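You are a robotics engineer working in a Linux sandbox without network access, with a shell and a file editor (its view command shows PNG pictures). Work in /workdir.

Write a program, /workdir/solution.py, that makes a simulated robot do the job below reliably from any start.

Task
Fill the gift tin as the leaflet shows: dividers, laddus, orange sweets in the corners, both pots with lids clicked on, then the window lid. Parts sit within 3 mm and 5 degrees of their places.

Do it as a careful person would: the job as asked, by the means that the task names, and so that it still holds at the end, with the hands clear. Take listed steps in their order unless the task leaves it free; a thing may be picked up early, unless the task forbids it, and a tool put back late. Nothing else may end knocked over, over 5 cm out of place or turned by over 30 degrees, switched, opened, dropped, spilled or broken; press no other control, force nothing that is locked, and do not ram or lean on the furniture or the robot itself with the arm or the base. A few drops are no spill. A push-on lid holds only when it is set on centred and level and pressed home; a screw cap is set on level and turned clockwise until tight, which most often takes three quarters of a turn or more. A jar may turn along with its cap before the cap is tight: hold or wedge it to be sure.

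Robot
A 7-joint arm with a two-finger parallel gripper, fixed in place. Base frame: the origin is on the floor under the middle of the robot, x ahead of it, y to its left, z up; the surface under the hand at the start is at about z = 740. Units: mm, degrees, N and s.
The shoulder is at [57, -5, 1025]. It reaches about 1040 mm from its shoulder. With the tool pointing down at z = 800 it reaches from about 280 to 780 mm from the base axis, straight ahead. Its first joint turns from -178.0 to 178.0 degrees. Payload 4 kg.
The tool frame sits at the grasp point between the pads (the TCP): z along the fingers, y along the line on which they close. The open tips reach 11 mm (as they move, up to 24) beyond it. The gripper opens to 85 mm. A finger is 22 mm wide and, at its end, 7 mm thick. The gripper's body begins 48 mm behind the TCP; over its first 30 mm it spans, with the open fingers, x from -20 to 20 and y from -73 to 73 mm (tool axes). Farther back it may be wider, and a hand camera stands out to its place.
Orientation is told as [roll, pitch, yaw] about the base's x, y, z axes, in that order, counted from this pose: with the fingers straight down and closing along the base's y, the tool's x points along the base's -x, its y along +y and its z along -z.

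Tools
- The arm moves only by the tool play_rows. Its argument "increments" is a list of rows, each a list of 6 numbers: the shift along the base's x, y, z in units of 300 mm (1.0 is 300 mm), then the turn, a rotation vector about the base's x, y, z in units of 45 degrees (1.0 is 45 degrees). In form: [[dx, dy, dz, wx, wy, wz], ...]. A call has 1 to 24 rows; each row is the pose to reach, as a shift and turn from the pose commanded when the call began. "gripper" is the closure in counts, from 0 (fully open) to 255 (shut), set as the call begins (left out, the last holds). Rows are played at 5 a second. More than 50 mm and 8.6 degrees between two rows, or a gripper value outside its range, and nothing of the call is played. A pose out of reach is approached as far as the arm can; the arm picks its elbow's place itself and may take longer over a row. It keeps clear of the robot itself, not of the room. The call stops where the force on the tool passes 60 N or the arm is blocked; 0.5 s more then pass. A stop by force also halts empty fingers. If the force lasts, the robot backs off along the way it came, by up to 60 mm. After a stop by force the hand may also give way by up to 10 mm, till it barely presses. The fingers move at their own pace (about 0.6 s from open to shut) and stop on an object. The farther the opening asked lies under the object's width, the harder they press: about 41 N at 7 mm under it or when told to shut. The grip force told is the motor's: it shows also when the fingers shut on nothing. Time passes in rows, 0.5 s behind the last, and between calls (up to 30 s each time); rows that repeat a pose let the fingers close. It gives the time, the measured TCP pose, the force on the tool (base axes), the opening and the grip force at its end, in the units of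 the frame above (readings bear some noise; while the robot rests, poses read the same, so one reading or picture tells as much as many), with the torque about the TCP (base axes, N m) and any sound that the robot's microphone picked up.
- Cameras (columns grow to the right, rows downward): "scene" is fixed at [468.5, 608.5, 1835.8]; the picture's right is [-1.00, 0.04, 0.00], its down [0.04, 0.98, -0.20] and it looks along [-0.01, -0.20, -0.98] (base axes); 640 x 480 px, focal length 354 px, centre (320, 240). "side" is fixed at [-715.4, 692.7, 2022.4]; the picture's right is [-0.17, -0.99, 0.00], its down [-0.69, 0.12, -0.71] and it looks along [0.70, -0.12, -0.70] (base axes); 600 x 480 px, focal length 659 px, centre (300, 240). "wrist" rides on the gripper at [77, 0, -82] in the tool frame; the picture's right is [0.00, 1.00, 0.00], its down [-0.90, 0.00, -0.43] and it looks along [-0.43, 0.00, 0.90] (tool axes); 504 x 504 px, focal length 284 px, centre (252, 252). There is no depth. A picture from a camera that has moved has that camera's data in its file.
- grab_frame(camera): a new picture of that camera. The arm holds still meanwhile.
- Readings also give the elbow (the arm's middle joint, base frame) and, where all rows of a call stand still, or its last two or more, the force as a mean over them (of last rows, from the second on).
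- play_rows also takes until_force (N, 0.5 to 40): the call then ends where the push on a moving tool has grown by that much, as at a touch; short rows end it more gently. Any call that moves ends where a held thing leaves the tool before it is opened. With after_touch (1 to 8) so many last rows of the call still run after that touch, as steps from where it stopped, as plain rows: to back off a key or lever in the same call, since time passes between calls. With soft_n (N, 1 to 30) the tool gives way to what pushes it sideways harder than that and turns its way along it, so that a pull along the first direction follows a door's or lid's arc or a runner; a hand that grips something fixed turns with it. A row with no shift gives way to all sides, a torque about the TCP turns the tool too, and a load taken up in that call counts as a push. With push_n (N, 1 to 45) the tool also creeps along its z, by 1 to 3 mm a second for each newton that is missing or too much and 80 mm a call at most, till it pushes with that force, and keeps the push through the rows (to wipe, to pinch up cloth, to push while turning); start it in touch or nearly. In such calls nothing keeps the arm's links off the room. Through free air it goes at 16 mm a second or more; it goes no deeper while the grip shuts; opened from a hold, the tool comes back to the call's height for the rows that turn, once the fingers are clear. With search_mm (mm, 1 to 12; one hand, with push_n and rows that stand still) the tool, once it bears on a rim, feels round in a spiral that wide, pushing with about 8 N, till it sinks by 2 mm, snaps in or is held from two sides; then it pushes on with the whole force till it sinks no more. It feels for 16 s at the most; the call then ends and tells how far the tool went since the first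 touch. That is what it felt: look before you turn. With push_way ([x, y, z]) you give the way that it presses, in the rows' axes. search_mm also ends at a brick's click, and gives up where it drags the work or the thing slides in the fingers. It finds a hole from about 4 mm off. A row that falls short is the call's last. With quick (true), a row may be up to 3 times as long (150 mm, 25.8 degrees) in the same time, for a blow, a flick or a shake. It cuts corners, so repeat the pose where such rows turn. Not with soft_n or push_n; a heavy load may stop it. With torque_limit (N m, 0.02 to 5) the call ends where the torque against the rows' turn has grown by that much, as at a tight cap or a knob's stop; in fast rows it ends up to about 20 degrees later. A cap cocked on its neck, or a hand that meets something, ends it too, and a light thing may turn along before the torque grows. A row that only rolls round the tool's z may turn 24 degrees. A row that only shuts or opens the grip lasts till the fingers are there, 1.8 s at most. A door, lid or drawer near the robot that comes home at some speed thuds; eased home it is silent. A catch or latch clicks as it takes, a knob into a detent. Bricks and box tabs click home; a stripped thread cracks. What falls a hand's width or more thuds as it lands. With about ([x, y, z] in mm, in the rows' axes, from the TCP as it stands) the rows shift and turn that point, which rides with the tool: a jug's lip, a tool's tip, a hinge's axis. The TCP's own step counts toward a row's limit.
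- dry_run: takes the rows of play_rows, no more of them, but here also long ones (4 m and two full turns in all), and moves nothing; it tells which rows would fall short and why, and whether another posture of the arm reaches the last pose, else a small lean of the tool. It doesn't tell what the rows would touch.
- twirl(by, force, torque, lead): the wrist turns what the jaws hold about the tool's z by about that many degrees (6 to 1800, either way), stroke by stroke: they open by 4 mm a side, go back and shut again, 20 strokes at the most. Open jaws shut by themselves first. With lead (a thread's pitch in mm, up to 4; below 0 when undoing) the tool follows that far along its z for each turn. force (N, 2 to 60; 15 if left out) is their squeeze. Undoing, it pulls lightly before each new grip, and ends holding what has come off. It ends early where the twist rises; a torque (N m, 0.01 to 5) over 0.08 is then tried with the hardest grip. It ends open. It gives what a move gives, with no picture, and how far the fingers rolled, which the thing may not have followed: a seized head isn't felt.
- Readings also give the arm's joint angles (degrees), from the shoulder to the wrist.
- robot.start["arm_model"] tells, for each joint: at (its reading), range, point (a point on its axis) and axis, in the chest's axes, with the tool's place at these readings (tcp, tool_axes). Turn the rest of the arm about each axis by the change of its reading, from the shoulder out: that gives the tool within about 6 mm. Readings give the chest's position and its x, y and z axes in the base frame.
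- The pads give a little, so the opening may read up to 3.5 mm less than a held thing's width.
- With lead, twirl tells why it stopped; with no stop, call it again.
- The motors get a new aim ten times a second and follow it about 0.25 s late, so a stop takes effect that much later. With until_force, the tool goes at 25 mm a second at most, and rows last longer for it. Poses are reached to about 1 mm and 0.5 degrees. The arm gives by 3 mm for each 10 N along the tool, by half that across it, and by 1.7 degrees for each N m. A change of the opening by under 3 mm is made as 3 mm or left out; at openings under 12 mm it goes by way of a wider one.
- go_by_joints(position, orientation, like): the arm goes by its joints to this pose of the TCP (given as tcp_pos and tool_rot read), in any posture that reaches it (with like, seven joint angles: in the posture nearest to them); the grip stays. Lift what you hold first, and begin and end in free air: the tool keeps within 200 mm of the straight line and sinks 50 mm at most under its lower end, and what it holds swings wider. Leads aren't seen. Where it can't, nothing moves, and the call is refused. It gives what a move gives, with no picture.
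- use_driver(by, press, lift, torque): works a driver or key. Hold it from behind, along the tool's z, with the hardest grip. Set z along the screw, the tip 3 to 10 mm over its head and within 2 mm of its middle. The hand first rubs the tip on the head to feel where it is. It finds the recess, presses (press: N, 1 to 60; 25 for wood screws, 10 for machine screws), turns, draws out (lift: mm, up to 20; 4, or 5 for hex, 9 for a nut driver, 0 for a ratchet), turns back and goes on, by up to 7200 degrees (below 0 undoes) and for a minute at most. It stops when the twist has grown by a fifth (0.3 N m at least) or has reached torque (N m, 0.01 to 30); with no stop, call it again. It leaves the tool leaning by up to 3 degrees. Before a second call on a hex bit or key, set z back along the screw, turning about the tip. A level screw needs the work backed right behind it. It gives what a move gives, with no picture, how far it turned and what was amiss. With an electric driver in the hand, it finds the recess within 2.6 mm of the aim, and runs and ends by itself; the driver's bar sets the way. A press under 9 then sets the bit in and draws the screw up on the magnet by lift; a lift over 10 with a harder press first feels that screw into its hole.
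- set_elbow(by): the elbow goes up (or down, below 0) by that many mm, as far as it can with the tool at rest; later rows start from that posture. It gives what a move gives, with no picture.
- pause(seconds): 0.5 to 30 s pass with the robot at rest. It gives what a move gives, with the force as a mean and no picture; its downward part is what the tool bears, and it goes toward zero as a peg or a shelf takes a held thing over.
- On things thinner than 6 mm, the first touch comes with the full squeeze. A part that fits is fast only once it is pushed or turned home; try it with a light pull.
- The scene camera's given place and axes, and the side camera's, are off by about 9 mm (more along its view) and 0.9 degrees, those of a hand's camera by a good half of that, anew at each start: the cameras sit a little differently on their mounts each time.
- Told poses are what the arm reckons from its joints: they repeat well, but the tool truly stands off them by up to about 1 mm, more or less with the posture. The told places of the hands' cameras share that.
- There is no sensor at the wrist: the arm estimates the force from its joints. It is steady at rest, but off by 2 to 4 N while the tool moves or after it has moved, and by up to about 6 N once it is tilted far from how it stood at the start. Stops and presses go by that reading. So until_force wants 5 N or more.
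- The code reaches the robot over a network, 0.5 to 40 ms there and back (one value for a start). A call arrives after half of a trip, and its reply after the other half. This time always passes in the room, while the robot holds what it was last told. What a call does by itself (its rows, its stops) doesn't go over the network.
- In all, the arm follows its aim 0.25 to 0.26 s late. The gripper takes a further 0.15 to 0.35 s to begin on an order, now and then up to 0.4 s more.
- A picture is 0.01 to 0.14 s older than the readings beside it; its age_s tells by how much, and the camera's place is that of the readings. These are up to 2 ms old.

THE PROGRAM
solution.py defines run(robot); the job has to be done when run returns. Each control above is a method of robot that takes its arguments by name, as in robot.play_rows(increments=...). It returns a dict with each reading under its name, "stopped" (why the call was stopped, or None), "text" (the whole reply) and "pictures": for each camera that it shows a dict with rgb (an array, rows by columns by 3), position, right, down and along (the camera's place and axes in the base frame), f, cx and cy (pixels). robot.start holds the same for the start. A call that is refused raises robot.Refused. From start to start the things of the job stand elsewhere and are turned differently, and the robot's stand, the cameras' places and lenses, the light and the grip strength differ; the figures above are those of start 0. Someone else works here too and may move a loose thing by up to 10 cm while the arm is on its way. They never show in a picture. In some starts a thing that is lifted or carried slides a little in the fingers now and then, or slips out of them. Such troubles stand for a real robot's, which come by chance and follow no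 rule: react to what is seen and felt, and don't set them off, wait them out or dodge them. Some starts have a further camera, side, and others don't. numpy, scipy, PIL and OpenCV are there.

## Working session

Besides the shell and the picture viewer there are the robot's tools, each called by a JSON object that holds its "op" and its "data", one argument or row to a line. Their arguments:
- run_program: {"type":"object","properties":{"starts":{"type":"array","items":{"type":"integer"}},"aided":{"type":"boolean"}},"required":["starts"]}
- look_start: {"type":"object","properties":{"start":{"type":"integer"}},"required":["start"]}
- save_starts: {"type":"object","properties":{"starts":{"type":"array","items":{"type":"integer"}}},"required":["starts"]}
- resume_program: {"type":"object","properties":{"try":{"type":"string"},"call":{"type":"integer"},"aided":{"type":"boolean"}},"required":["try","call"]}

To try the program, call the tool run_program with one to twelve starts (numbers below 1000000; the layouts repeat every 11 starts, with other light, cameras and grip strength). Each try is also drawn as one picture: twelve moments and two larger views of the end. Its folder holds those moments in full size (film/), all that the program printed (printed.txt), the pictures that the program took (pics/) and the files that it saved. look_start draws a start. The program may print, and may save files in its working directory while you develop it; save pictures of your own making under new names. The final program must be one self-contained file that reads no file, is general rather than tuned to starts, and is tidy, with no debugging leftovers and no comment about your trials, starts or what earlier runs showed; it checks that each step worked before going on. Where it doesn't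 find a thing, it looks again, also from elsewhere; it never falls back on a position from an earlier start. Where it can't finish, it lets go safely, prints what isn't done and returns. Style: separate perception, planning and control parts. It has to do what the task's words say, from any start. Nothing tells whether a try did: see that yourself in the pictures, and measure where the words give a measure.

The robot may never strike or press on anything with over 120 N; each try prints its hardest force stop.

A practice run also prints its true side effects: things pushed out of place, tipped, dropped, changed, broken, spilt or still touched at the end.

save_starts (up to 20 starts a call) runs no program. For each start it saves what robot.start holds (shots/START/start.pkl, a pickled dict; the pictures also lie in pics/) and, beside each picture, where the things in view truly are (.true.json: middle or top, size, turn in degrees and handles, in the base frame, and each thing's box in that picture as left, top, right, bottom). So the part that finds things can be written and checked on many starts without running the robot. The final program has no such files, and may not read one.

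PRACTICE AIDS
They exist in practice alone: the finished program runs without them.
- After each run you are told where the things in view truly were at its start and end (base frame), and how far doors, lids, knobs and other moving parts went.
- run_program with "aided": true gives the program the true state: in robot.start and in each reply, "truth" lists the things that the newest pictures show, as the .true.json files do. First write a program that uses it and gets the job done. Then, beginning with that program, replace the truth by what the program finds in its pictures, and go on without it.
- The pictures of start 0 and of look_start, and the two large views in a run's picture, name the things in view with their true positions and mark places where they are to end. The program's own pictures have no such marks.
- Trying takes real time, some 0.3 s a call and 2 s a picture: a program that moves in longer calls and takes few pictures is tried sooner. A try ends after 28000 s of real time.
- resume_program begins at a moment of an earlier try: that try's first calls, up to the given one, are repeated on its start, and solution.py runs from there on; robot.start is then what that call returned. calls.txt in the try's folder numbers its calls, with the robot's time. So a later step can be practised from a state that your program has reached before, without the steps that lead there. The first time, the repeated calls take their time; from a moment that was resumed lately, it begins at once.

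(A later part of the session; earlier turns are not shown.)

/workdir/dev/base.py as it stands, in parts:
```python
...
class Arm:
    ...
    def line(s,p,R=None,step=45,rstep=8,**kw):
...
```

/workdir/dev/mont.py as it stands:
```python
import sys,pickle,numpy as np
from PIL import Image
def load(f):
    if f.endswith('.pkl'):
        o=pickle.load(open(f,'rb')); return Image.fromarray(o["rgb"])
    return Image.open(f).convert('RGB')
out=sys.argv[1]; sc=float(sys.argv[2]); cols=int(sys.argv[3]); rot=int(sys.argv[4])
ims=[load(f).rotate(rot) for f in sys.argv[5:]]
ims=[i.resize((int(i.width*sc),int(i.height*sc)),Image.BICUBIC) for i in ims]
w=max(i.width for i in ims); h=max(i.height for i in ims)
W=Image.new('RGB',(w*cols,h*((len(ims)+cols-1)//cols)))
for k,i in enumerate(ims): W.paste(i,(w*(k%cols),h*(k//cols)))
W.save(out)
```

{"op": "run_program", "data": {
  "starts": [4]
}}

```text
start 4: the program ran to its end; ended at 132 s after 123 calls; force stops 0; side effects: none; picture: runs/004_start4/film.png
truly, at the start (base frame, mm): long divider middle [559.0, 402.0, 762.0], turned 45.0 degrees; long divider middle [578.0, 383.0, 762.0], turned 45.0 degrees; short divider middle [597.0, 364.0, 762.0], turned 45.0 degrees; short divider middle [617.0, 345.0, 762.0], turned 45.0 degrees; short divider middle [636.0, 326.0, 762.0], turned 45.0 degrees; rava laddu middle [45.0, 689.0, 762.0], turned -43.0 degrees; rava laddu middle [95.0, 644.0, 762.0], turned -43.0 degrees; rava laddu middle [144.0, 598.0, 762.0], turned -43.0 degrees; rava laddu middle [193.0, 553.0, 762.0], turned -43.0 degrees; rava laddu middle [91.0, 739.0, 762.0], turned -43.0 degrees; rava laddu middle [141.0, 694.0, 762.0], turned -43.0 degrees; kesari sweet middle [190.0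, 648.0, 762.0], turned -43.0 degrees; kesari sweet middle [239.0, 603.0, 762.0], turned -43.0 degrees; kesari sweet middle [137.0, 789.0, 762.0], turned -43.0 degrees; kesari sweet middle [187.0, 744.0, 762.0], turned -43.0 degrees; nut powder pot middle [236.0, 699.0, 760.0], turned -43.0 degrees
truly, at the end (base frame, mm): long divider middle [559.0, 402.0, 762.0], turned 45.0 degrees; long divider middle [578.0, 383.0, 762.0], turned 45.0 degrees; short divider middle [597.0, 364.0, 762.0], turned 45.0 degrees; short divider middle [617.0, 345.0, 762.0], turned 45.0 degrees; short divider middle [636.0, 326.0, 762.0], turned 45.0 degrees; rava laddu middle [45.0, 689.0, 762.0], turned -43.0 degrees; rava laddu middle [95.0, 644.0, 762.0], turned -43.0 degrees; rava laddu middle [144.0, 598.0, 762.0], turned -43.0 degrees; rava laddu middle [193.0, 552.0, 762.0], turned -44.0 degrees; rava laddu middle [91.0, 739.0, 762.0], turned -43.0 degrees; rava laddu middle [141.0, 694.0, 762.0], turned -43.0 degrees; kesari sweet middle [188.0, 647.0, 762.0], turned -42.0 degrees; kesari sweet middle [239.0, 603.0, 762.0], turned -43.0 degrees; kesari sweet middle [137.0, 789.0, 762.0], turned -43.0 degrees; kesari sweet middle [187.0, 744.0, 762.0], turned -43.0 degrees; nut powder pot middle [236.0, 699.0, 760.0], turned -43.0 degrees
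0.3  -0.46  0.06  0.21 -0.18] [ 56.3  51.2  16.8  55.6 -24.   76.1 -82.5] [ 77.51  -0.12 -81.41]
rib0 [504. 479. 772.] [-0.13  0.22  0.17 -0.41  0.25  0.03] [-0.23  0.42  0.37 -0.34  0.18  0.06] [ 67.3  67.   30.5  52.   -8.6  67.4 -93. ] [ 77.55  -0.25 -80.88]
rib1 [375. 440. 802.] [-0.35  0.36  0.37 -0.07  0.07  0.4 ] [-0.05  0.36 -0.03 -0.07  0.07  0.3 ] [52.4 49.2 -2.8 77.9  1.7 57.9 -8.1] [ 77.18   0.76 -81.38]
rib2 [362. 426. 769.] [ 0.91  0.26 -0.56  0.26  0.13 -0.07] [ 0.51  0.36 -0.86  0.19  0.2   0.03] [ 61.8  41.3   6.9 117.3   6.   -3.  -16.7] [ 76.93   0.68 -81.2 ]
rack0 [530. 331. 817.] [ 0.39 -0.11 -1.86 -0.01  0.14 -0.07] [ 0.29 -0.31 -1.06  0.   -0.   -0.1 ] [ 24.3  40.8 -12.4  99.8   8.9  20.8   6.8] [ 77.23   0.57 -81.29]
rack1 [581. 380. 842.] [-0.18  0.6   0.83  0.35  0.09  0.03] [-0.28  0.6   0.63  0.35  0.09  0.03] [ 29.9  58.  -27.3  56.3  34.6  71.7  79.9] [ 76.14  -0.01 -81.19]
rack2 [619. 343. 842.] [-0.11 -0.15  0.62 -0.   -0.    0.2 ] [-0.41 -0.05  0.42  0.    0.    0.3 ] [ 23.7  63.5  -4.   39.9 -10.4  82.4 -66.5] [ 77.57  -0.18 -81.56]
cap0 [699. 292. 759.] [-0.3  -0.24 -0.56  0.26  0.09  0.13] [ 0.3  -0.14  0.34  0.22  0.19 -0.07] [ 22.7  56.2  -5.   78.5  16.2  21.2 -18.6] [ 77.3    0.62 -81.1 ]
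cap1 [735. 325. 814.] [-13.66 -12.46   9.02  14.08 -11.7  -21.56] [-13.56 -12.36   9.42  14.17 -11.75 -21.66] [ 27.7  81.  -14.3   2.3  20.6  96.2  29.7] [ 76.8    0.71 -81.11]
lid0 [461. 736. 847.] [ 0.47  0.34 -0.01  0.07  0.32  0.56] [ 0.37  0.34 -0.31  0.07  0.32  0.56] [ 58.1  60.4  -8.1  58.4  16.5  22.  -12.2] [ 76.72   0.73 -81.46]
lid1 [470. 752. 801.] [-0.99  0.33 -0.74 -0.03 -0.25 -0.23] [ 0.01  0.13 -0.44 -0.03 -0.25 -0.33] [ 66.7  65.3   9.6  70.3  13.3 -10.6 -21.7] [ 76.53   0.83 -81.5 ]
lid2 [432. 834. 919.] [ 20.39 -48.41 -45.18  43.    11.1  -44.38] [ 20.29 -48.31 -45.48  43.    11.1  -44.38] [ 61.4  80.3 -34.1   3.1  30.2  67.6  38.6] [ 76.22   0.69 -81.69]
pot0 [248. 644. 789.] [ 0.73  0.32  0.94 -0.12 -0.05  0.06] [-0.07  0.62  0.24 -0.31  0.02  0.26] [ 68.   50.9 -11.3  85.2  28.1  21.8 -27.1] [ 76.87   0.9  -81.32]
pot1 [227. 688. 838.] [ 1.04 -2.58  0.66  1.99  0.82 -2.7 ] [ 1.24 -2.88  0.36  1.83  0.89 -2.78] [ 85.4  81.4 -18.6   3.2  41.6 101.5  74. ] [ 76.34  -0.07 -80.87]
sw0 [158. 588. 789.] [ 0.03  0.22  0.64 -0.25 -0.1  -0.38] [ 0.03  0.22  0.14 -0.38 -0.15 -0.23] [ 84.2  43.8   1.2 101.6  25.8  11.8 -38. ] [ 76.6    0.81 -81.33]
0 85.1 0.0
60 65.4 0.0
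120 45.2 0.0
180 25.1 0.1
230 8.4 0.1
255 0.0 25.9
```

```bash
cd /workdir/runs/004_start4; head -32 printed.txt | cut -c1-220; python3 ../../dev/mont.py /tmp/m1.png 1.25 3 180 rib0.pkl rib1.pkl rib2.pkl rack0.pkl rack1.pkl rack2.pkl;  python3 ../../dev/mont.py /tmp/m2.png 1.1 3 180 cap0.pkl cap1.pkl lid0.pkl lid1.pkl lid2.pkl pot0.pkl pot1.pkl sw0.pkl g255.pkl
```

```text
t0 [481. 466. 887.] [-1.03  0.17 -0.14  0.14  0.01  0.28] [-1.03  0.07 -0.14  0.14  0.01  0.28] [42.5 51.5 -0.9 56.2 -9.8 73.2 97.1] [ 76.17   0.32 -81.4 ]
small (0.3, 0, 0) [ 1.6   0.2   0.   -0.07  0.07  0.02] [-1.1, 0.2, -1.1]
small (0.6, 0, 0) [ 0.2 -0.2  0.   0.   0.   0. ] [0.2, 1.1, 0.6]
small (0.6, 0.3, 0) [0.9 0.4 0.  0.  0.  0. ] [0.2, 1.2, 0.0]
small (0.6, 0.3, -0.3) [0.9 0.4 0.  0.  0.  0. ] [0.2, 1.3, 0.0]
small (0, 0, 0) [-1.2 -0.5  0.   0.   0.   0. ] [-0.4, 0.5, -0.4]
small (0, 0, 0) [0.5 0.  0.2 0.  0.  0. ] [-0.8, 1.8, -0.2]
turn 0.2 [0.3 0.  0.2 0.  0.  0. ]
turn 0.4 [ 0.2  0.  -1.1 -0.  -0.   0.5]
turn 0 [-0.3  0.2  0.5  0.   0.   0. ]
turn 0 [-0.1  0.2  0.4  0.   0.   0. ]
time: 12.9
tcp_pos: [479.6, 466.5, 886.8]
tool_rot: [0.1, 10.1, -42.7]
contact_force: [-0.3, 0.5, 0.1]
torque: [-0.11, -0.03, -0.07]
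finger_gap: 85.1
gripper_force: 0.1
joint angles: [42.5, 51.5, -1.0, 56.2, -9.7, 73.2, 97.0]
elbow: [305.8, 218.0, 1286.8]
joints allow a turn about the tool's z of: [290.0, -100.0]
chest position: [-0.1, 0.2, 1024.9]
chest axes: [[1.0, 0.0, 0.0], [0.0, 1.0, 0.0], [0.0, 0.0, 1.0]]
t1 [484. 464. 864.] [-0.05  0.4   0.22  0.    0.   -0.2 ] [ 0.25 -0.2  -0.48 -0.07 -0.07 -0.2 ] [ 40.7  53.1  -2.1  57.5 -10.8  70.7  98.5] [ 76.11   0.39 -81.97]
t2 [446. 498. 899.] [-0.54  0.3   0.54  0.07  0.07 -0.  ] [-0.44  0.1   0.44  0.07  0.07 -0.  ] [60.7 52.3  9.8 52.2  2.1 77.3 81.9] [ 76.26   0.35 -81.12]
t3 [439. 443. 864.] [ 0.58  0.3   0.32 -0.1   0.09  0.12] [ 0.48  0.2   0.22 -0.1   0.09  0.02] [ 50.3  41.2   9.8  82.7 -20.2  50.4  60.8] [ 75.98   0.57 -81.18]
t4 [437. 494. 899.] [-0.35 -0.9   0.04  0.   -0.1   0.02] [-0.75 -0.2  -0.66  0.   -0.1   0.02] [59.1 56.9 11.1 42.6 -2.9 88.7 40. ] [ 76.08   0.85 -81.24]
t5 [394. 460. 864.] [ 0.9  -0.15  0.82  0.07 -0.07 -0.2 ] [ 1.    0.05  0.62  0.   -0.   -0.1 ] [ 65.7  38.   17.7  90.5 -14.5  41.6   4.1] [ 77.18   0.88 -81.13]
t6 [428. 498. 899.] [-0.6  -0.26  0.34  0.15 -0.14  0.  ] [-0.5  -0.06 -0.56  0.15 -0.14  0.  ] [55.6 58.6  9.3 38.9 -8.5 92.8 -2.7] [ 77.33   1.02 -81.65]
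t7 [373. 505. 864.] [ 0.1  -0.28  0.32  0.38  0.21  0.08] [ 0.2  -0.18  0.52  0.28  0.31  0.16] [ 76.6  44.9  24.6  78.   -9.2  53.4 -52.4] [ 77.47   0.25 -81.08]
t8 [424. 507. 899.] [-0.4   0.25 -0.56 -0.29 -0.11  0.05] [-0.6   0.35 -0.36 -0.2  -0.01  0.13] [ 53.9  56.1   9.7  44.3 -15.   87.4 -44.1] [ 77.58   0.4  -81.51]
t9 [390. 550. 864.] [ 0.25  0.4   0.72  0.01 -0.28  0.04] [ 0.25  0.3   0.62  0.   -0.14  0.12] [ 74.   58.7  27.2  48.5 -11.3  78.5 -98.9] [ 77.58  -0.32 -81.34]
```

View /tmp/m1.png

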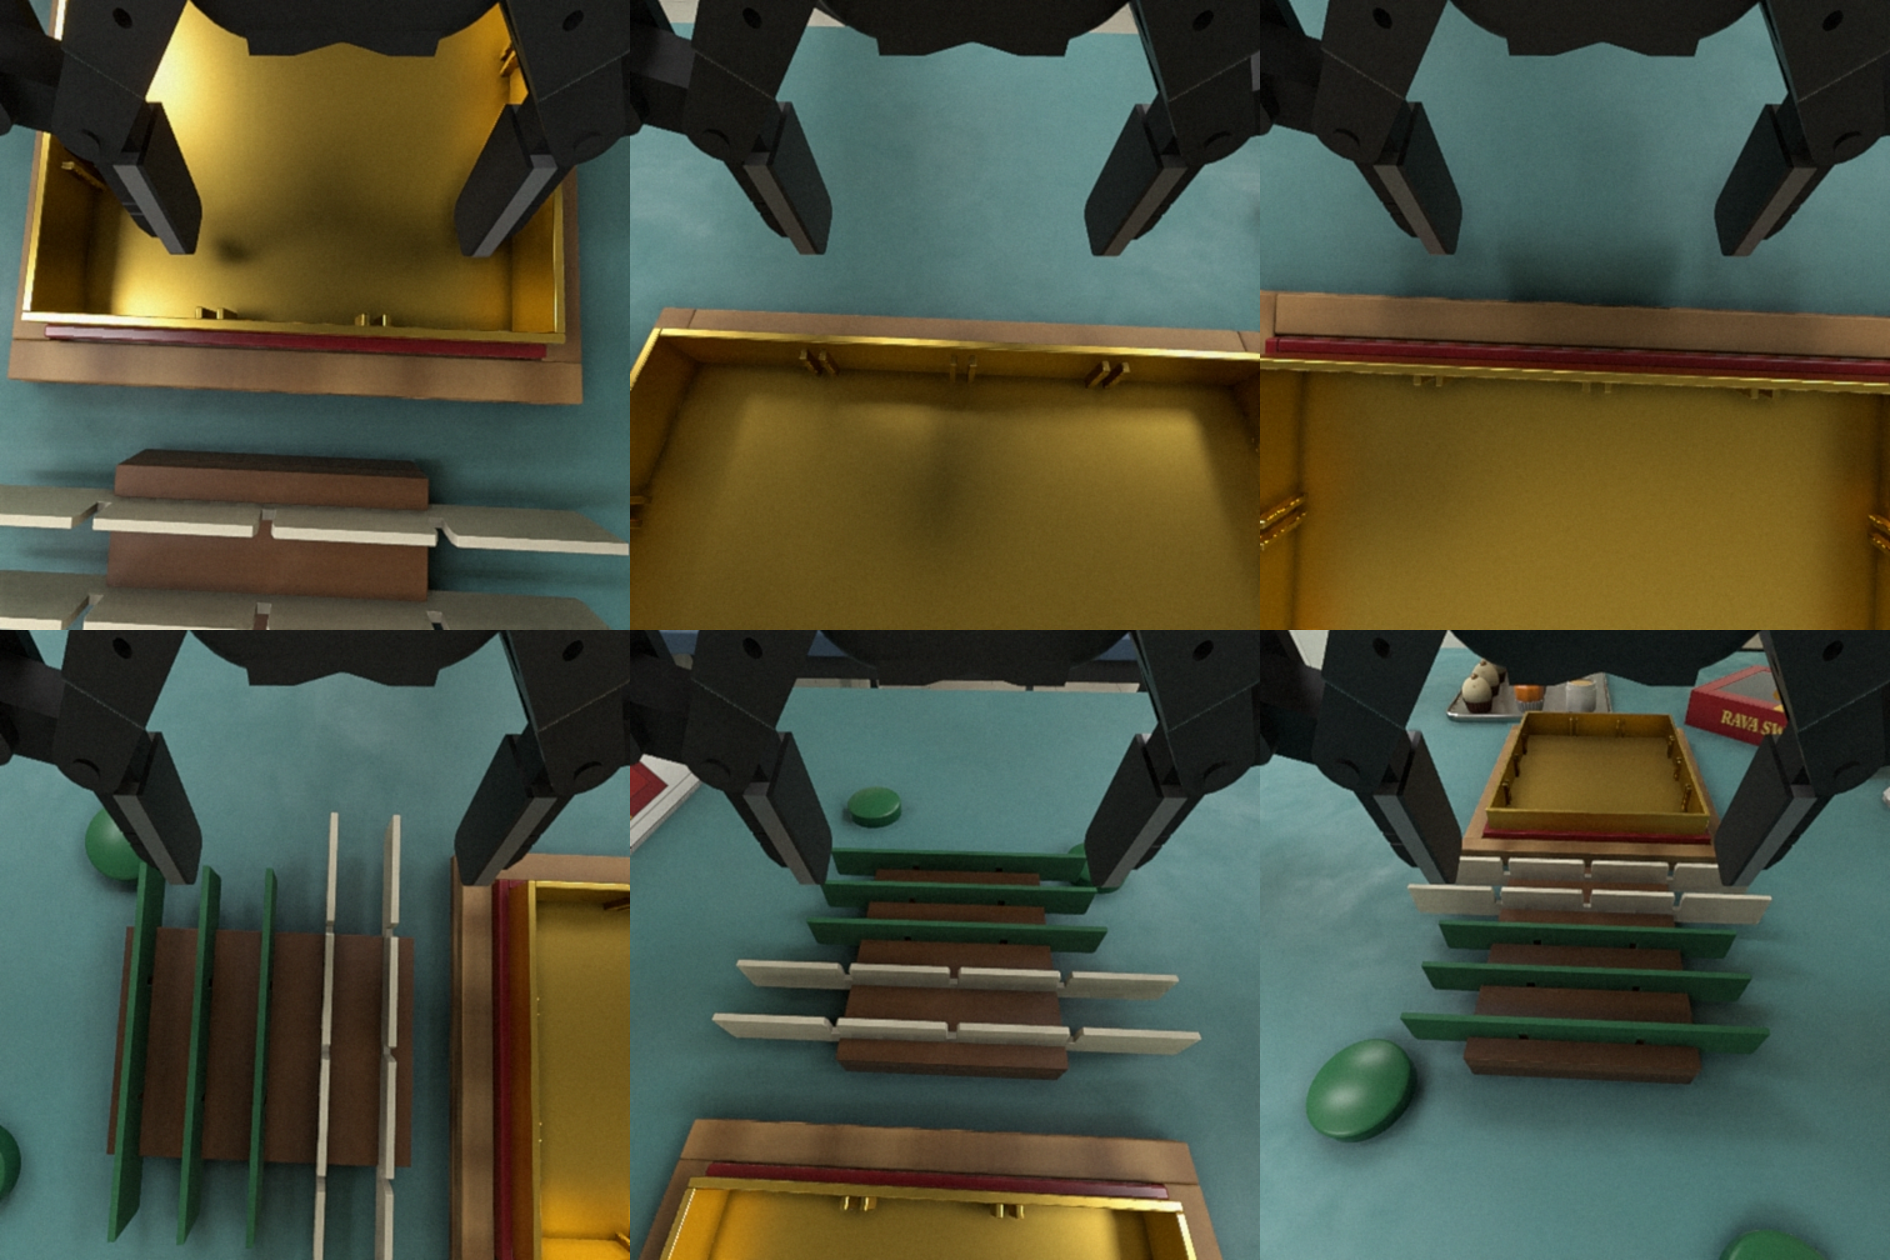

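View /tmp/m2.png

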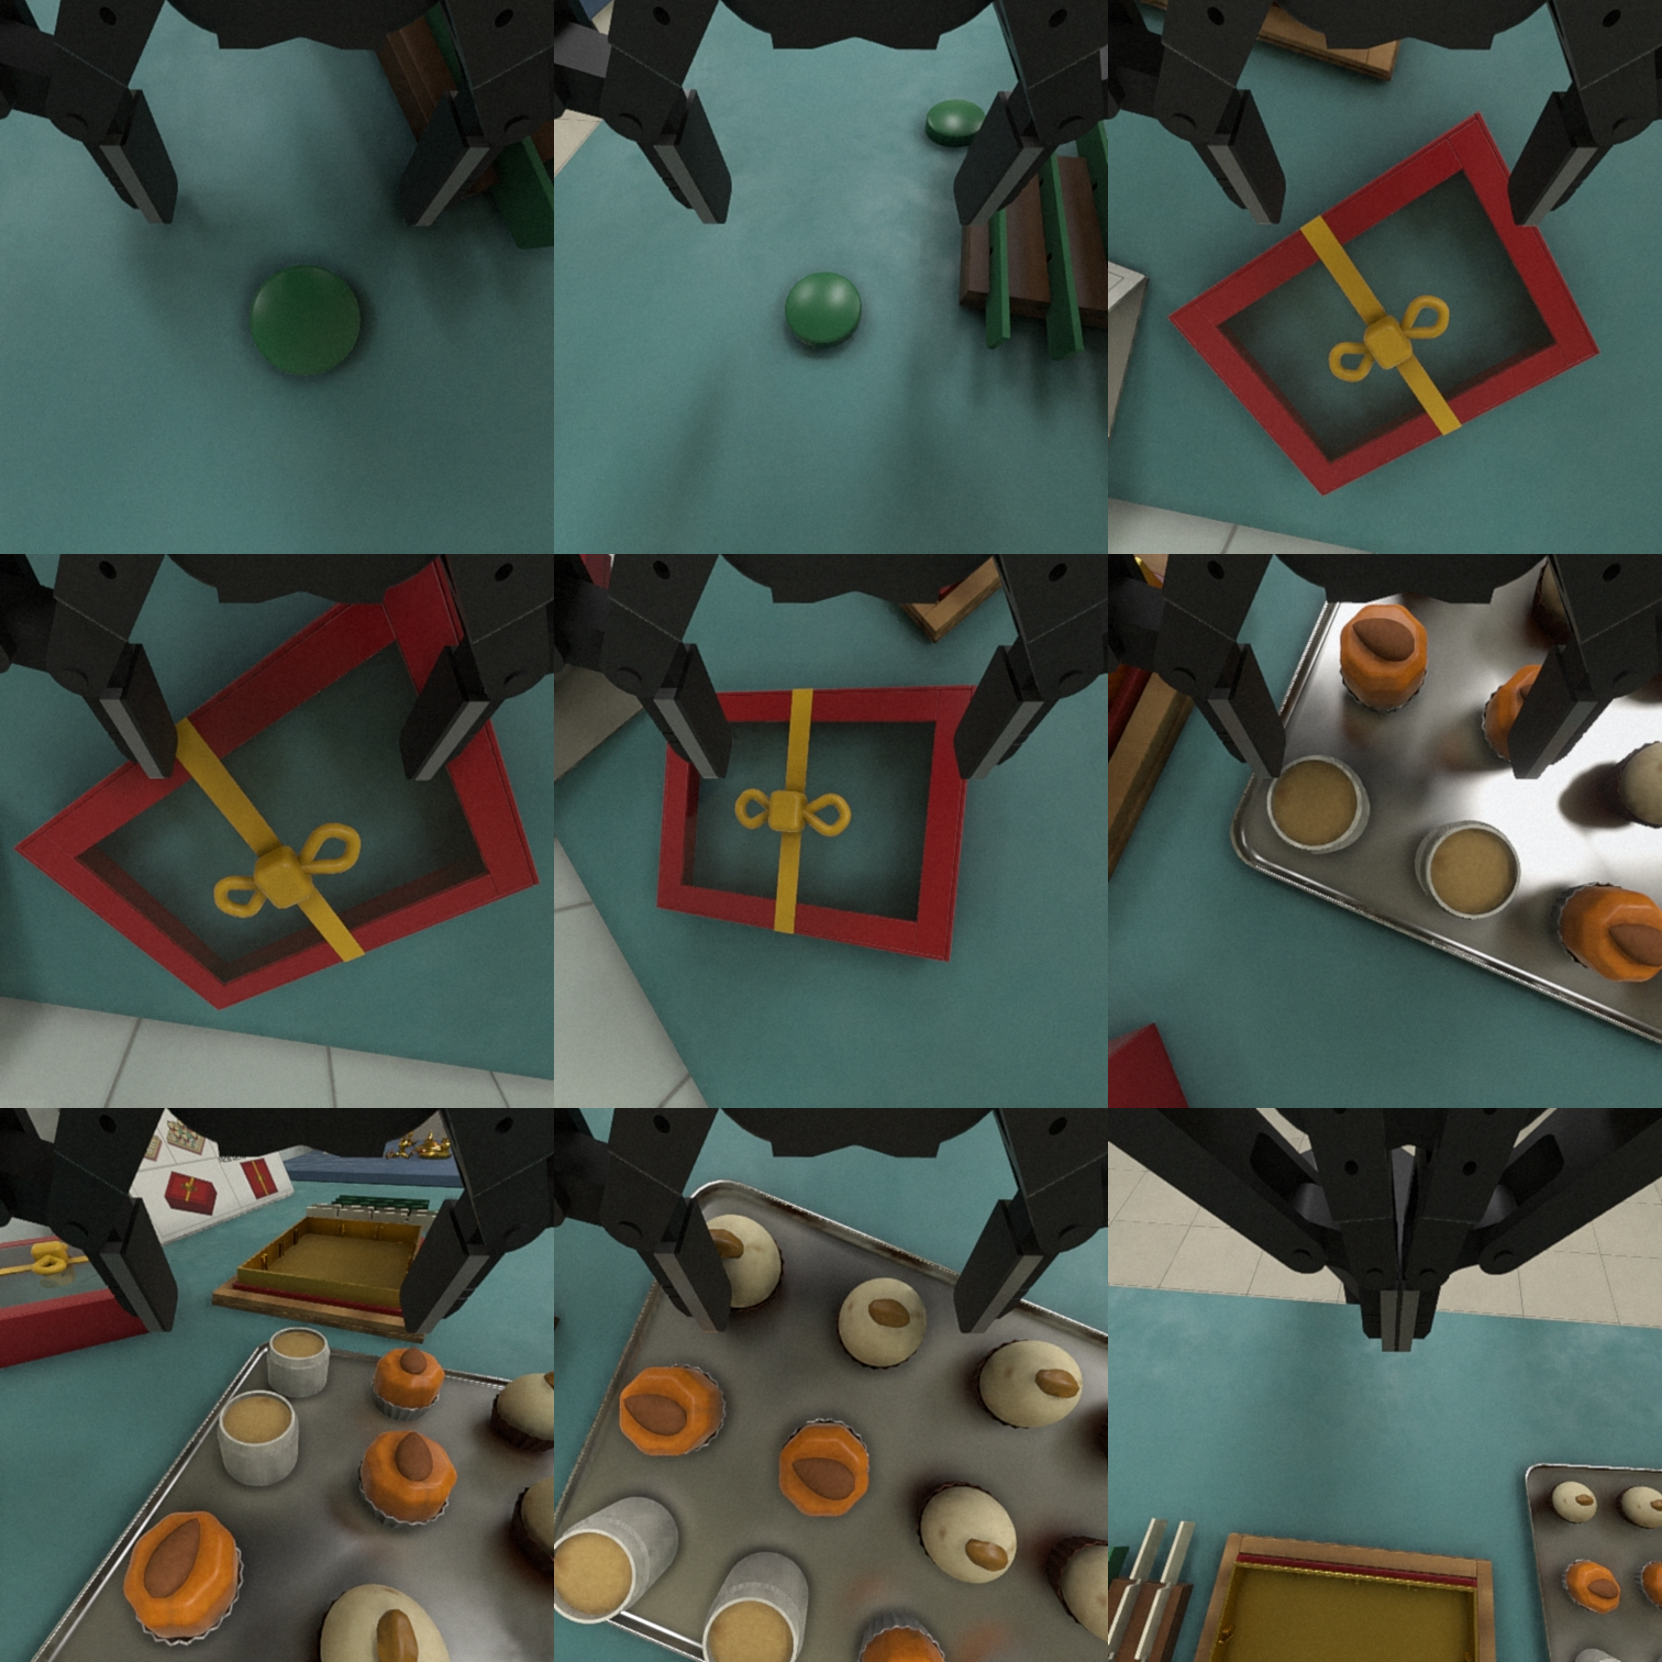

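```bash
cd /workdir; cat > dev/zoom.py <<'E'
import sys,pickle,numpy as np,cv2
def loadrgb(f):
    if f.endswith('.pkl'):
        o=pickle.load(open(f,'rb')); return o['rgb'] if 'rgb' in o else o['pictures']['wrist']['rgb']
    return cv2.imread(f)[:,:,::-1]
def zoom(rgb,x0,y0,x1,y1,s,gamma=1.0,grid=20):
    im=(255*(rgb[y0:y1,x0:x1]/255.)**gamma).astype(np.uint8)
    im=cv2.resize(im,None,fx=s,fy=s,interpolation=cv2.INTER_CUBIC)
    if grid:
        for x in range(-(-x0//grid)*grid,x1,grid):
            X=int((x-x0+.5)*s); cv2.line(im,(X,0),(X,8),(255,255,0),1); cv2.putText(im,str(x),(X-12,20),0,0.4,(255,255,0),1)
            for y in range(-(-y0//grid)*grid,y1,grid): cv2.circle(im,(X,int((y-y0+.5)*s)),1,(255,255,0),-1)
        for y in range(-(-y0//grid)*grid,y1,grid):
            Y=int((y-y0+.5)*s); cv2.putText(im,str(y),(2,Y+4),0,0.4,(255,255,0),1)
    return im
if __name__=='__main__':
    a=sys.argv
    im=zoom(loadrgb(a[2]),*map(int,a[3:7]),float(a[7]),float(a[8]) if len(a)>8 else 1)
    cv2.imwrite(a[1],im[:,:,::-1])
E
python3 dev/zoom.py /tmp/m1.png runs/004_start4/rib1.pkl 40 285 480 504 4 0.6
cat > /tmp/a.py <<'E'
import sys; sys.path.insert(0,'dev')
from base import *
import glob
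A=[];B=[];W=[]
for f in sorted(glob.glob('runs/004_start4/*.pkl')):
    d=pickle.load(open(f,'rb'))
    A.append(np.c_[d['R'],np.eye(3)]); B.append(d['position']-d['p'])
    C=np.c_[d['right'],d['down'],d['along']]
    W.append(Rot.from_matrix(d['R'].T@C))
A=np.vstack(A);B=np.hstack(B); x=np.linalg.lstsq(A,B,rcond=None)[0]; print(x,(A@x-B).reshape(-1,3).std(0))
m=Rot.concatenate(W).mean(); print(m.as_matrix()*100,np.std([(w*m.inv()).as_rotvec(degrees=True) for w in W],axis=0))
E
python3 /tmp/a.py
```

```text
[ 76.84   0.01 -81.57   0.74  -0.38  -0.24] [0.11 0.15 0.15]
[[  0.   -90.27 -43.04]
 [100.    -0.     0.01]
 [ -0.01 -43.04  90.27]] [0.03 0.02 0.03]
```

View /tmp/m1.png

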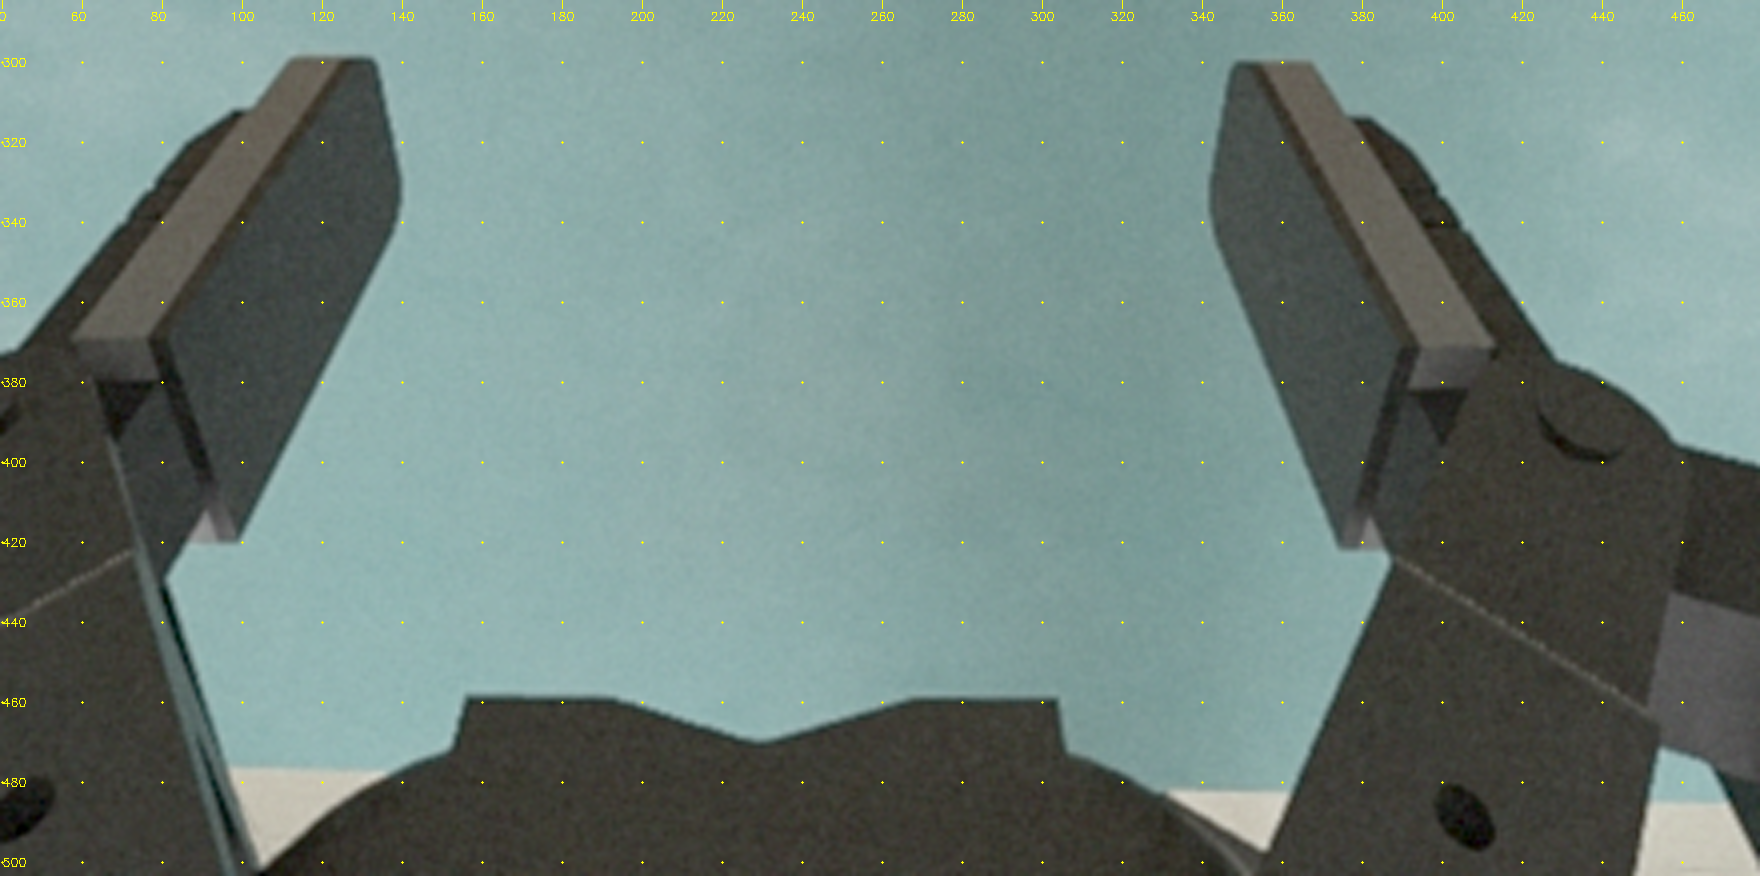

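```bash
cd /workdir; cat > /tmp/a.py <<'E'
import sys; sys.path.insert(0,'dev')
from base import *
import json,glob
def hsv(c): return cv2.cvtColor(np.float32(c).reshape(1,1,3)/255,cv2.COLOR_RGB2HSV).ravel()
for s in range(20):
    d=pickle.load(open(f'shots/{s}/start.pkl','rb'))
    t=json.load(open(f'shots/{s}/pics/000_scene.true.json'))['things']
    out=[]
    for cam in ['scene','wrist']:
        im=d['pictures'][cam]['rgb']; h=cv2.cvtColor(np.float32(im)/255,cv2.COLOR_RGB2HSV)
        m=(h[...,0]>150)&(h[...,0]<200)&(h[...,1]>0.2)&(h[...,2]>0.2)
        c=np.median(im[m],0); out.append((c,hsv(c)))
    am=d['arm_model']
    print(s,out[0][0],out[0][1],out[1][0],out[1][1],t[0]['centre'],t[0]['yaw'],t[5]['centre'],t[5]['yaw'],round(np.linalg.norm(np.array(am['tcp'])-am['point'][6]),1), t[0]['size'],t[5]['size'],t[15]['size'])
pts={'cap0':[(226,212,'cap'),(240,400,'table'),(100,200,'shade')],'rib1':[(250,100,'floor'),(250,246,'wood'),(250,232,'rim')],'lid0':[(330,150,'red'),(250,195,'knob'),(250,120,'window')],'sw0':[(205,300,'laddu'),(260,150,'kesari'),(260,175,'almond'),(470,80,'powder'),(420,90,'pot'),(250,240,'tray')],'rack0':[(310,170,'rack'),(243,200,'long'),(288,200,'short'),(100,200,'ledge')]}
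for f,l in pts.items():
    im=pickle.load(open(f'runs/004_start4/{f}.pkl','rb'))['rgb']
    for x,y,n in l:
        c=im[y-1:y+2,x-1:x+2].reshape(-1,3).mean(0); print(n,c,hsv(c))
E
python3 /tmp/a.py
```

```text
0 [ 73. 104. 100.] [172.26   0.3    0.41] [ 82. 116. 109.] [167.65   0.29   0.45] [643.0, 304.0, 762.0] 33.0 [134.0, 655.0, 762.0] -42.0 142.1 [203.0, 3.0, 20.0] [38.0, 38.0, 37.0] [40.0, 40.0, 32.0]
1 [ 81. 115. 112.] [174.71   0.3    0.45] [ 80. 117. 112.] [171.89   0.32   0.46] [626.0, -321.0, 762.0] 5.0 [614.0, 250.0, 762.0] -84.0 142.0 [203.0, 3.0, 20.0] [38.0, 38.0, 37.0] [40.0, 40.0, 32.0]
2 [ 81. 117. 109.] [166.67   0.31   0.46] [ 72. 102.  96.] [168.     0.29   0.4 ] [575.0, -389.0, 762.0] -1.0 [590.0, 222.0, 762.0] -102.0 142.1 [203.0, 3.0, 20.0] [38.0, 38.0, 37.0] [40.0, 40.0, 32.0]
3 [ 73. 104. 101.] [174.19   0.3    0.41] [ 97. 137. 134.] [175.5    0.29   0.54] [647.0, -261.0, 762.0] 1.0 [557.0, 286.0, 762.0] -67.0 142.0 [203.0, 3.0, 20.0] [38.0, 38.0, 37.0] [40.0, 40.0, 32.0]
4 [ 79. 115. 110.] [171.67   0.31   0.45] [ 90. 134. 130.] [174.55   0.33   0.53] [559.0, 402.0, 762.0] 45.0 [45.0, 689.0, 762.0] -43.0 142.1 [203.0, 3.0, 20.0] [38.0, 38.0, 37.0] [40.0, 40.0, 32.0]
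5 [ 72. 105. 101.] [172.73   0.31   0.41] [ 79. 117. 113.] [173.68   0.32   0.46] [621.0, 180.0, 762.0] 30.0 [190.0, 540.0, 762.0] -37.0 142.1 [203.0, 3.0, 20.0] [38.0, 38.0, 37.0] [40.0, 40.0, 32.0]
6 [ 76. 109. 105.] [172.73   0.3    0.43] [ 89. 129. 125.] [174.     0.31   0.51] [630.0, -261.0, 762.0] 0.0 [469.0, 310.0, 762.0] -86.0 142.0 [203.0, 3.0, 20.0] [38.0, 38.0, 37.0] [40.0, 40.0, 32.0]
7 [ 81. 113. 110.] [174.37   0.28   0.44] [ 92. 139. 139.] [180.     0.34   0.55] [623.0, -389.0, 762.0] -13.0 [627.0, 235.0, 762.0] -110.0 142.0 [203.0, 3.0, 20.0] [38.0, 38.0, 37.0] [40.0, 40.0, 32.0]
8 [ 84. 121. 113.] [167.03   0.31   0.47] [101. 134. 119.] [152.73   0.25   0.53] [629.0, -301.0, 762.0] -4.0 [505.0, 295.0, 762.0] -79.0 142.0 [203.0, 3.0, 20.0] [38.0, 38.0, 37.0] [40.0, 40.0, 32.0]
9 [ 78. 119. 119.] [180.     0.34   0.47] [ 85. 127. 127.] [180.     0.33   0.5 ] [589.0, 271.0, 762.0] 54.0 [159.0, 662.0, 762.0] -41.0 142.1 [203.0, 3.0, 20.0] [38.0, 38.0, 37.0] [40.0, 40.0, 32.0]
10 [ 79. 109. 104.] [170.     0.28   0.43] [ 95. 144. 140.] [175.1    0.34   0.56] [580.0, -425.0, 762.0] -2.0 [546.0, 166.0, 762.0] -91.0 142.0 [203.0, 3.0, 20.0] [38.0, 38.0, 37.0] [40.0, 40.0, 32.0]
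11 [ 82. 121. 118.] [175.38   0.32   0.47] [ 84. 124. 121.] [175.5    0.32   0.49] [643.0, 304.0, 762.0] 33.0 [134.0, 655.0, 762.0] -42.0 142.1 [203.0, 3.0, 20.0] [38.0, 38.0, 37.0] [40.0, 40.0, 32.0]
12 [ 80. 119. 117.] [176.92   0.33   0.47] [66. 99. 97.] [176.36   0.33   0.39] [626.0, -321.0, 762.0] 5.0 [614.0, 250.0, 762.0] -84.0 142.0 [203.0, 3.0, 20.0] [38.0, 38.0, 37.0] [40.0, 40.0, 32.0]
13 [68. 96. 91.] [169.29   0.29   0.38] [ 70. 101.  96.] [170.32   0.31   0.4 ] [575.0, -389.0, 762.0] -1.0 [590.0, 222.0, 762.0] -102.0 142.1 [203.0, 3.0, 20.0] [38.0, 38.0, 37.0] [40.0, 40.0, 32.0]
14 [ 72. 104.  99.] [170.62   0.31   0.41] [ 97. 143. 139.] [174.78   0.32   0.56] [647.0, -261.0, 762.0] 1.0 [557.0, 286.0, 762.0] -67.0 142.1 [203.0, 3.0, 20.0] [38.0, 38.0, 37.0] [40.0, 40.0, 32.0]
15 [ 95. 133. 123.] [164.21   0.29   0.52] [ 94. 135. 128.] [169.76   0.3    0.53] [559.0, 402.0, 762.0] 45.0 [45.0, 689.0, 762.0] -43.0 142.0 [203.0, 3.0, 20.0] [38.0, 38.0, 37.0] [40.0, 40.0, 32.0]
16 [ 83. 113. 103.] [160.     0.27   0.44] [ 87. 129. 124.] [172.86   0.33   0.51] [621.0, 180.0, 762.0] 30.0 [190.0, 540.0, 762.0] -37.0 142.1 [203.0, 3.0, 20.0] [38.0, 38.0, 37.0] [40.0, 40.0, 32.0]
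17 [ 77. 108. 100.] [164.52   0.29   0.42] [ 84. 119. 112.] [168.     0.29   0.47] [630.0, -261.0, 762.0] 0.0 [469.0, 310.0, 762.0] -86.0 142.0 [203.0, 3.0, 20.0] [38.0, 38.0, 37.0] [40.0, 40.0, 32.0]
18 [54. 82. 79.] [173.57   0.34   0.32] [ 81. 120. 113.] [169.23   0.32   0.47] [623.0, -389.0, 762.0] -13.0 [627.0, 235.0, 762.0] -110.0 142.1 [203.0, 3.0, 20.0] [38.0, 38.0, 37.0] [40.0, 40.0, 32.0]
19 [ 74. 107.  99.] [165.45   0.31   0.42] [ 87. 124. 113.] [162.16   0.3    0.49] [629.0, -301.0, 762.0] -4.0 [505.0, 295.0, 762.0] -79.0 142.1 [203.0, 3.0, 20.0] [38.0, 38.0, 37.0] [40.0, 40.0, 32.0]
cap [26.56 56.33 33.33] [133.66   0.53   0.22]
table [ 78.   108.67 106.67] [176.09   0.28   0.43]
shade [55.44 79.33 76.22] [172.19   0.3    0.31]
floor [72.44 56.56 16.67] [42.91  0.77  0.28]
wood [131.33 104.11  76.  ] [30.48  0.42  0.52]
rim [136.67 110.89  61.78] [39.35  0.55  0.54]
red [48.78 57.44 52.78] [147.69   0.15   0.23]
knob [147.89 115.11  29.78] [43.35  0.8   0.58]
window [39.56 37.67 32.44] [44.06  0.18  0.16]
laddu [132.89 120.67  89.  ] [43.29  0.33  0.52]
kesari [102.11  56.89  21.78] [26.22  0.79  0.4 ]
almond [101.    62.56  35.11] [24.99  0.65  0.4 ]
powder [176.89 146.11  87.  ] [39.46  0.51  0.69]
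pot [146.33 142.56 130.33] [45.83  0.11  0.57]
tray [89.   84.78 72.33] [44.8   0.19  0.35]
rack [47.44 33.89 23.22] [26.42  0.51  0.19]
long [138.44 131.78 110.67] [45.6   0.2   0.54]
short [19.67 23.44 13.89] [83.72  0.41  0.09]
ledge [65.22 14.22 13.11] [1.28 0.8  0.26]
```

```bash
cd /workdir; cat > /tmp/a.py <<'E'
import sys; sys.path.insert(0,'dev')
from base import *
def lab(im):
    im=cv2.GaussianBlur(np.float32(im),(0,0),0.7)
    h=cv2.cvtColor(im/255,cv2.COLOR_RGB2HSV)
    m=(h[...,0]>145)&(h[...,0]<200)&(h[...,1]>0.2)&(h[...,2]>0.2)
    im=im*np.float32(np.array([80,118,114])/np.median(im[m],0))
    H,S,V=cv2.split(cv2.cvtColor(im/255,cv2.COLOR_RGB2HSV))
    o=np.zeros(im.shape,np.uint8)+60
    o[(H>158)&(H<200)&(S>.18)]=(0,110,130)
    o[(H>95)&(H<158)&(S>.38)]=(0,255,0)
    o[((H>335)|(H<12))&(S>.5)]=(255,0,0)
    o[(H>12)&(H<35)&(S>.3)&(S<.68)]=(160,110,70)
    o[(H>12)&(H<35)&(S>.3)&(S<.68)&(V<.4)]=(110,0,110)
    o[(H>12)&(H<33)&(S>.68)]=(255,130,0)
    o[(H>33)&(H<56)&(S>.58)]=(255,255,0)
    o[(H>33)&(H<60)&(S>.12)&(S<.45)&(V>.55)]=(255,255,255)
    o[(H>33)&(H<60)&(S>.45)&(S<.58)&(V>.5)]=(255,160,200)
    return o
L=[lab(pickle.load(open(f'shots/{s}/start.pkl','rb'))['pictures']['scene']['rgb']) for s in [0,6,8,10,13,18]]
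cv2.imwrite('/tmp/m1.png',np.vstack([np.hstack(L[:3]),np.hstack(L[3:])])[:,:,::-1])
E
python3 /tmp/a.py
```

```text
(no output)
```

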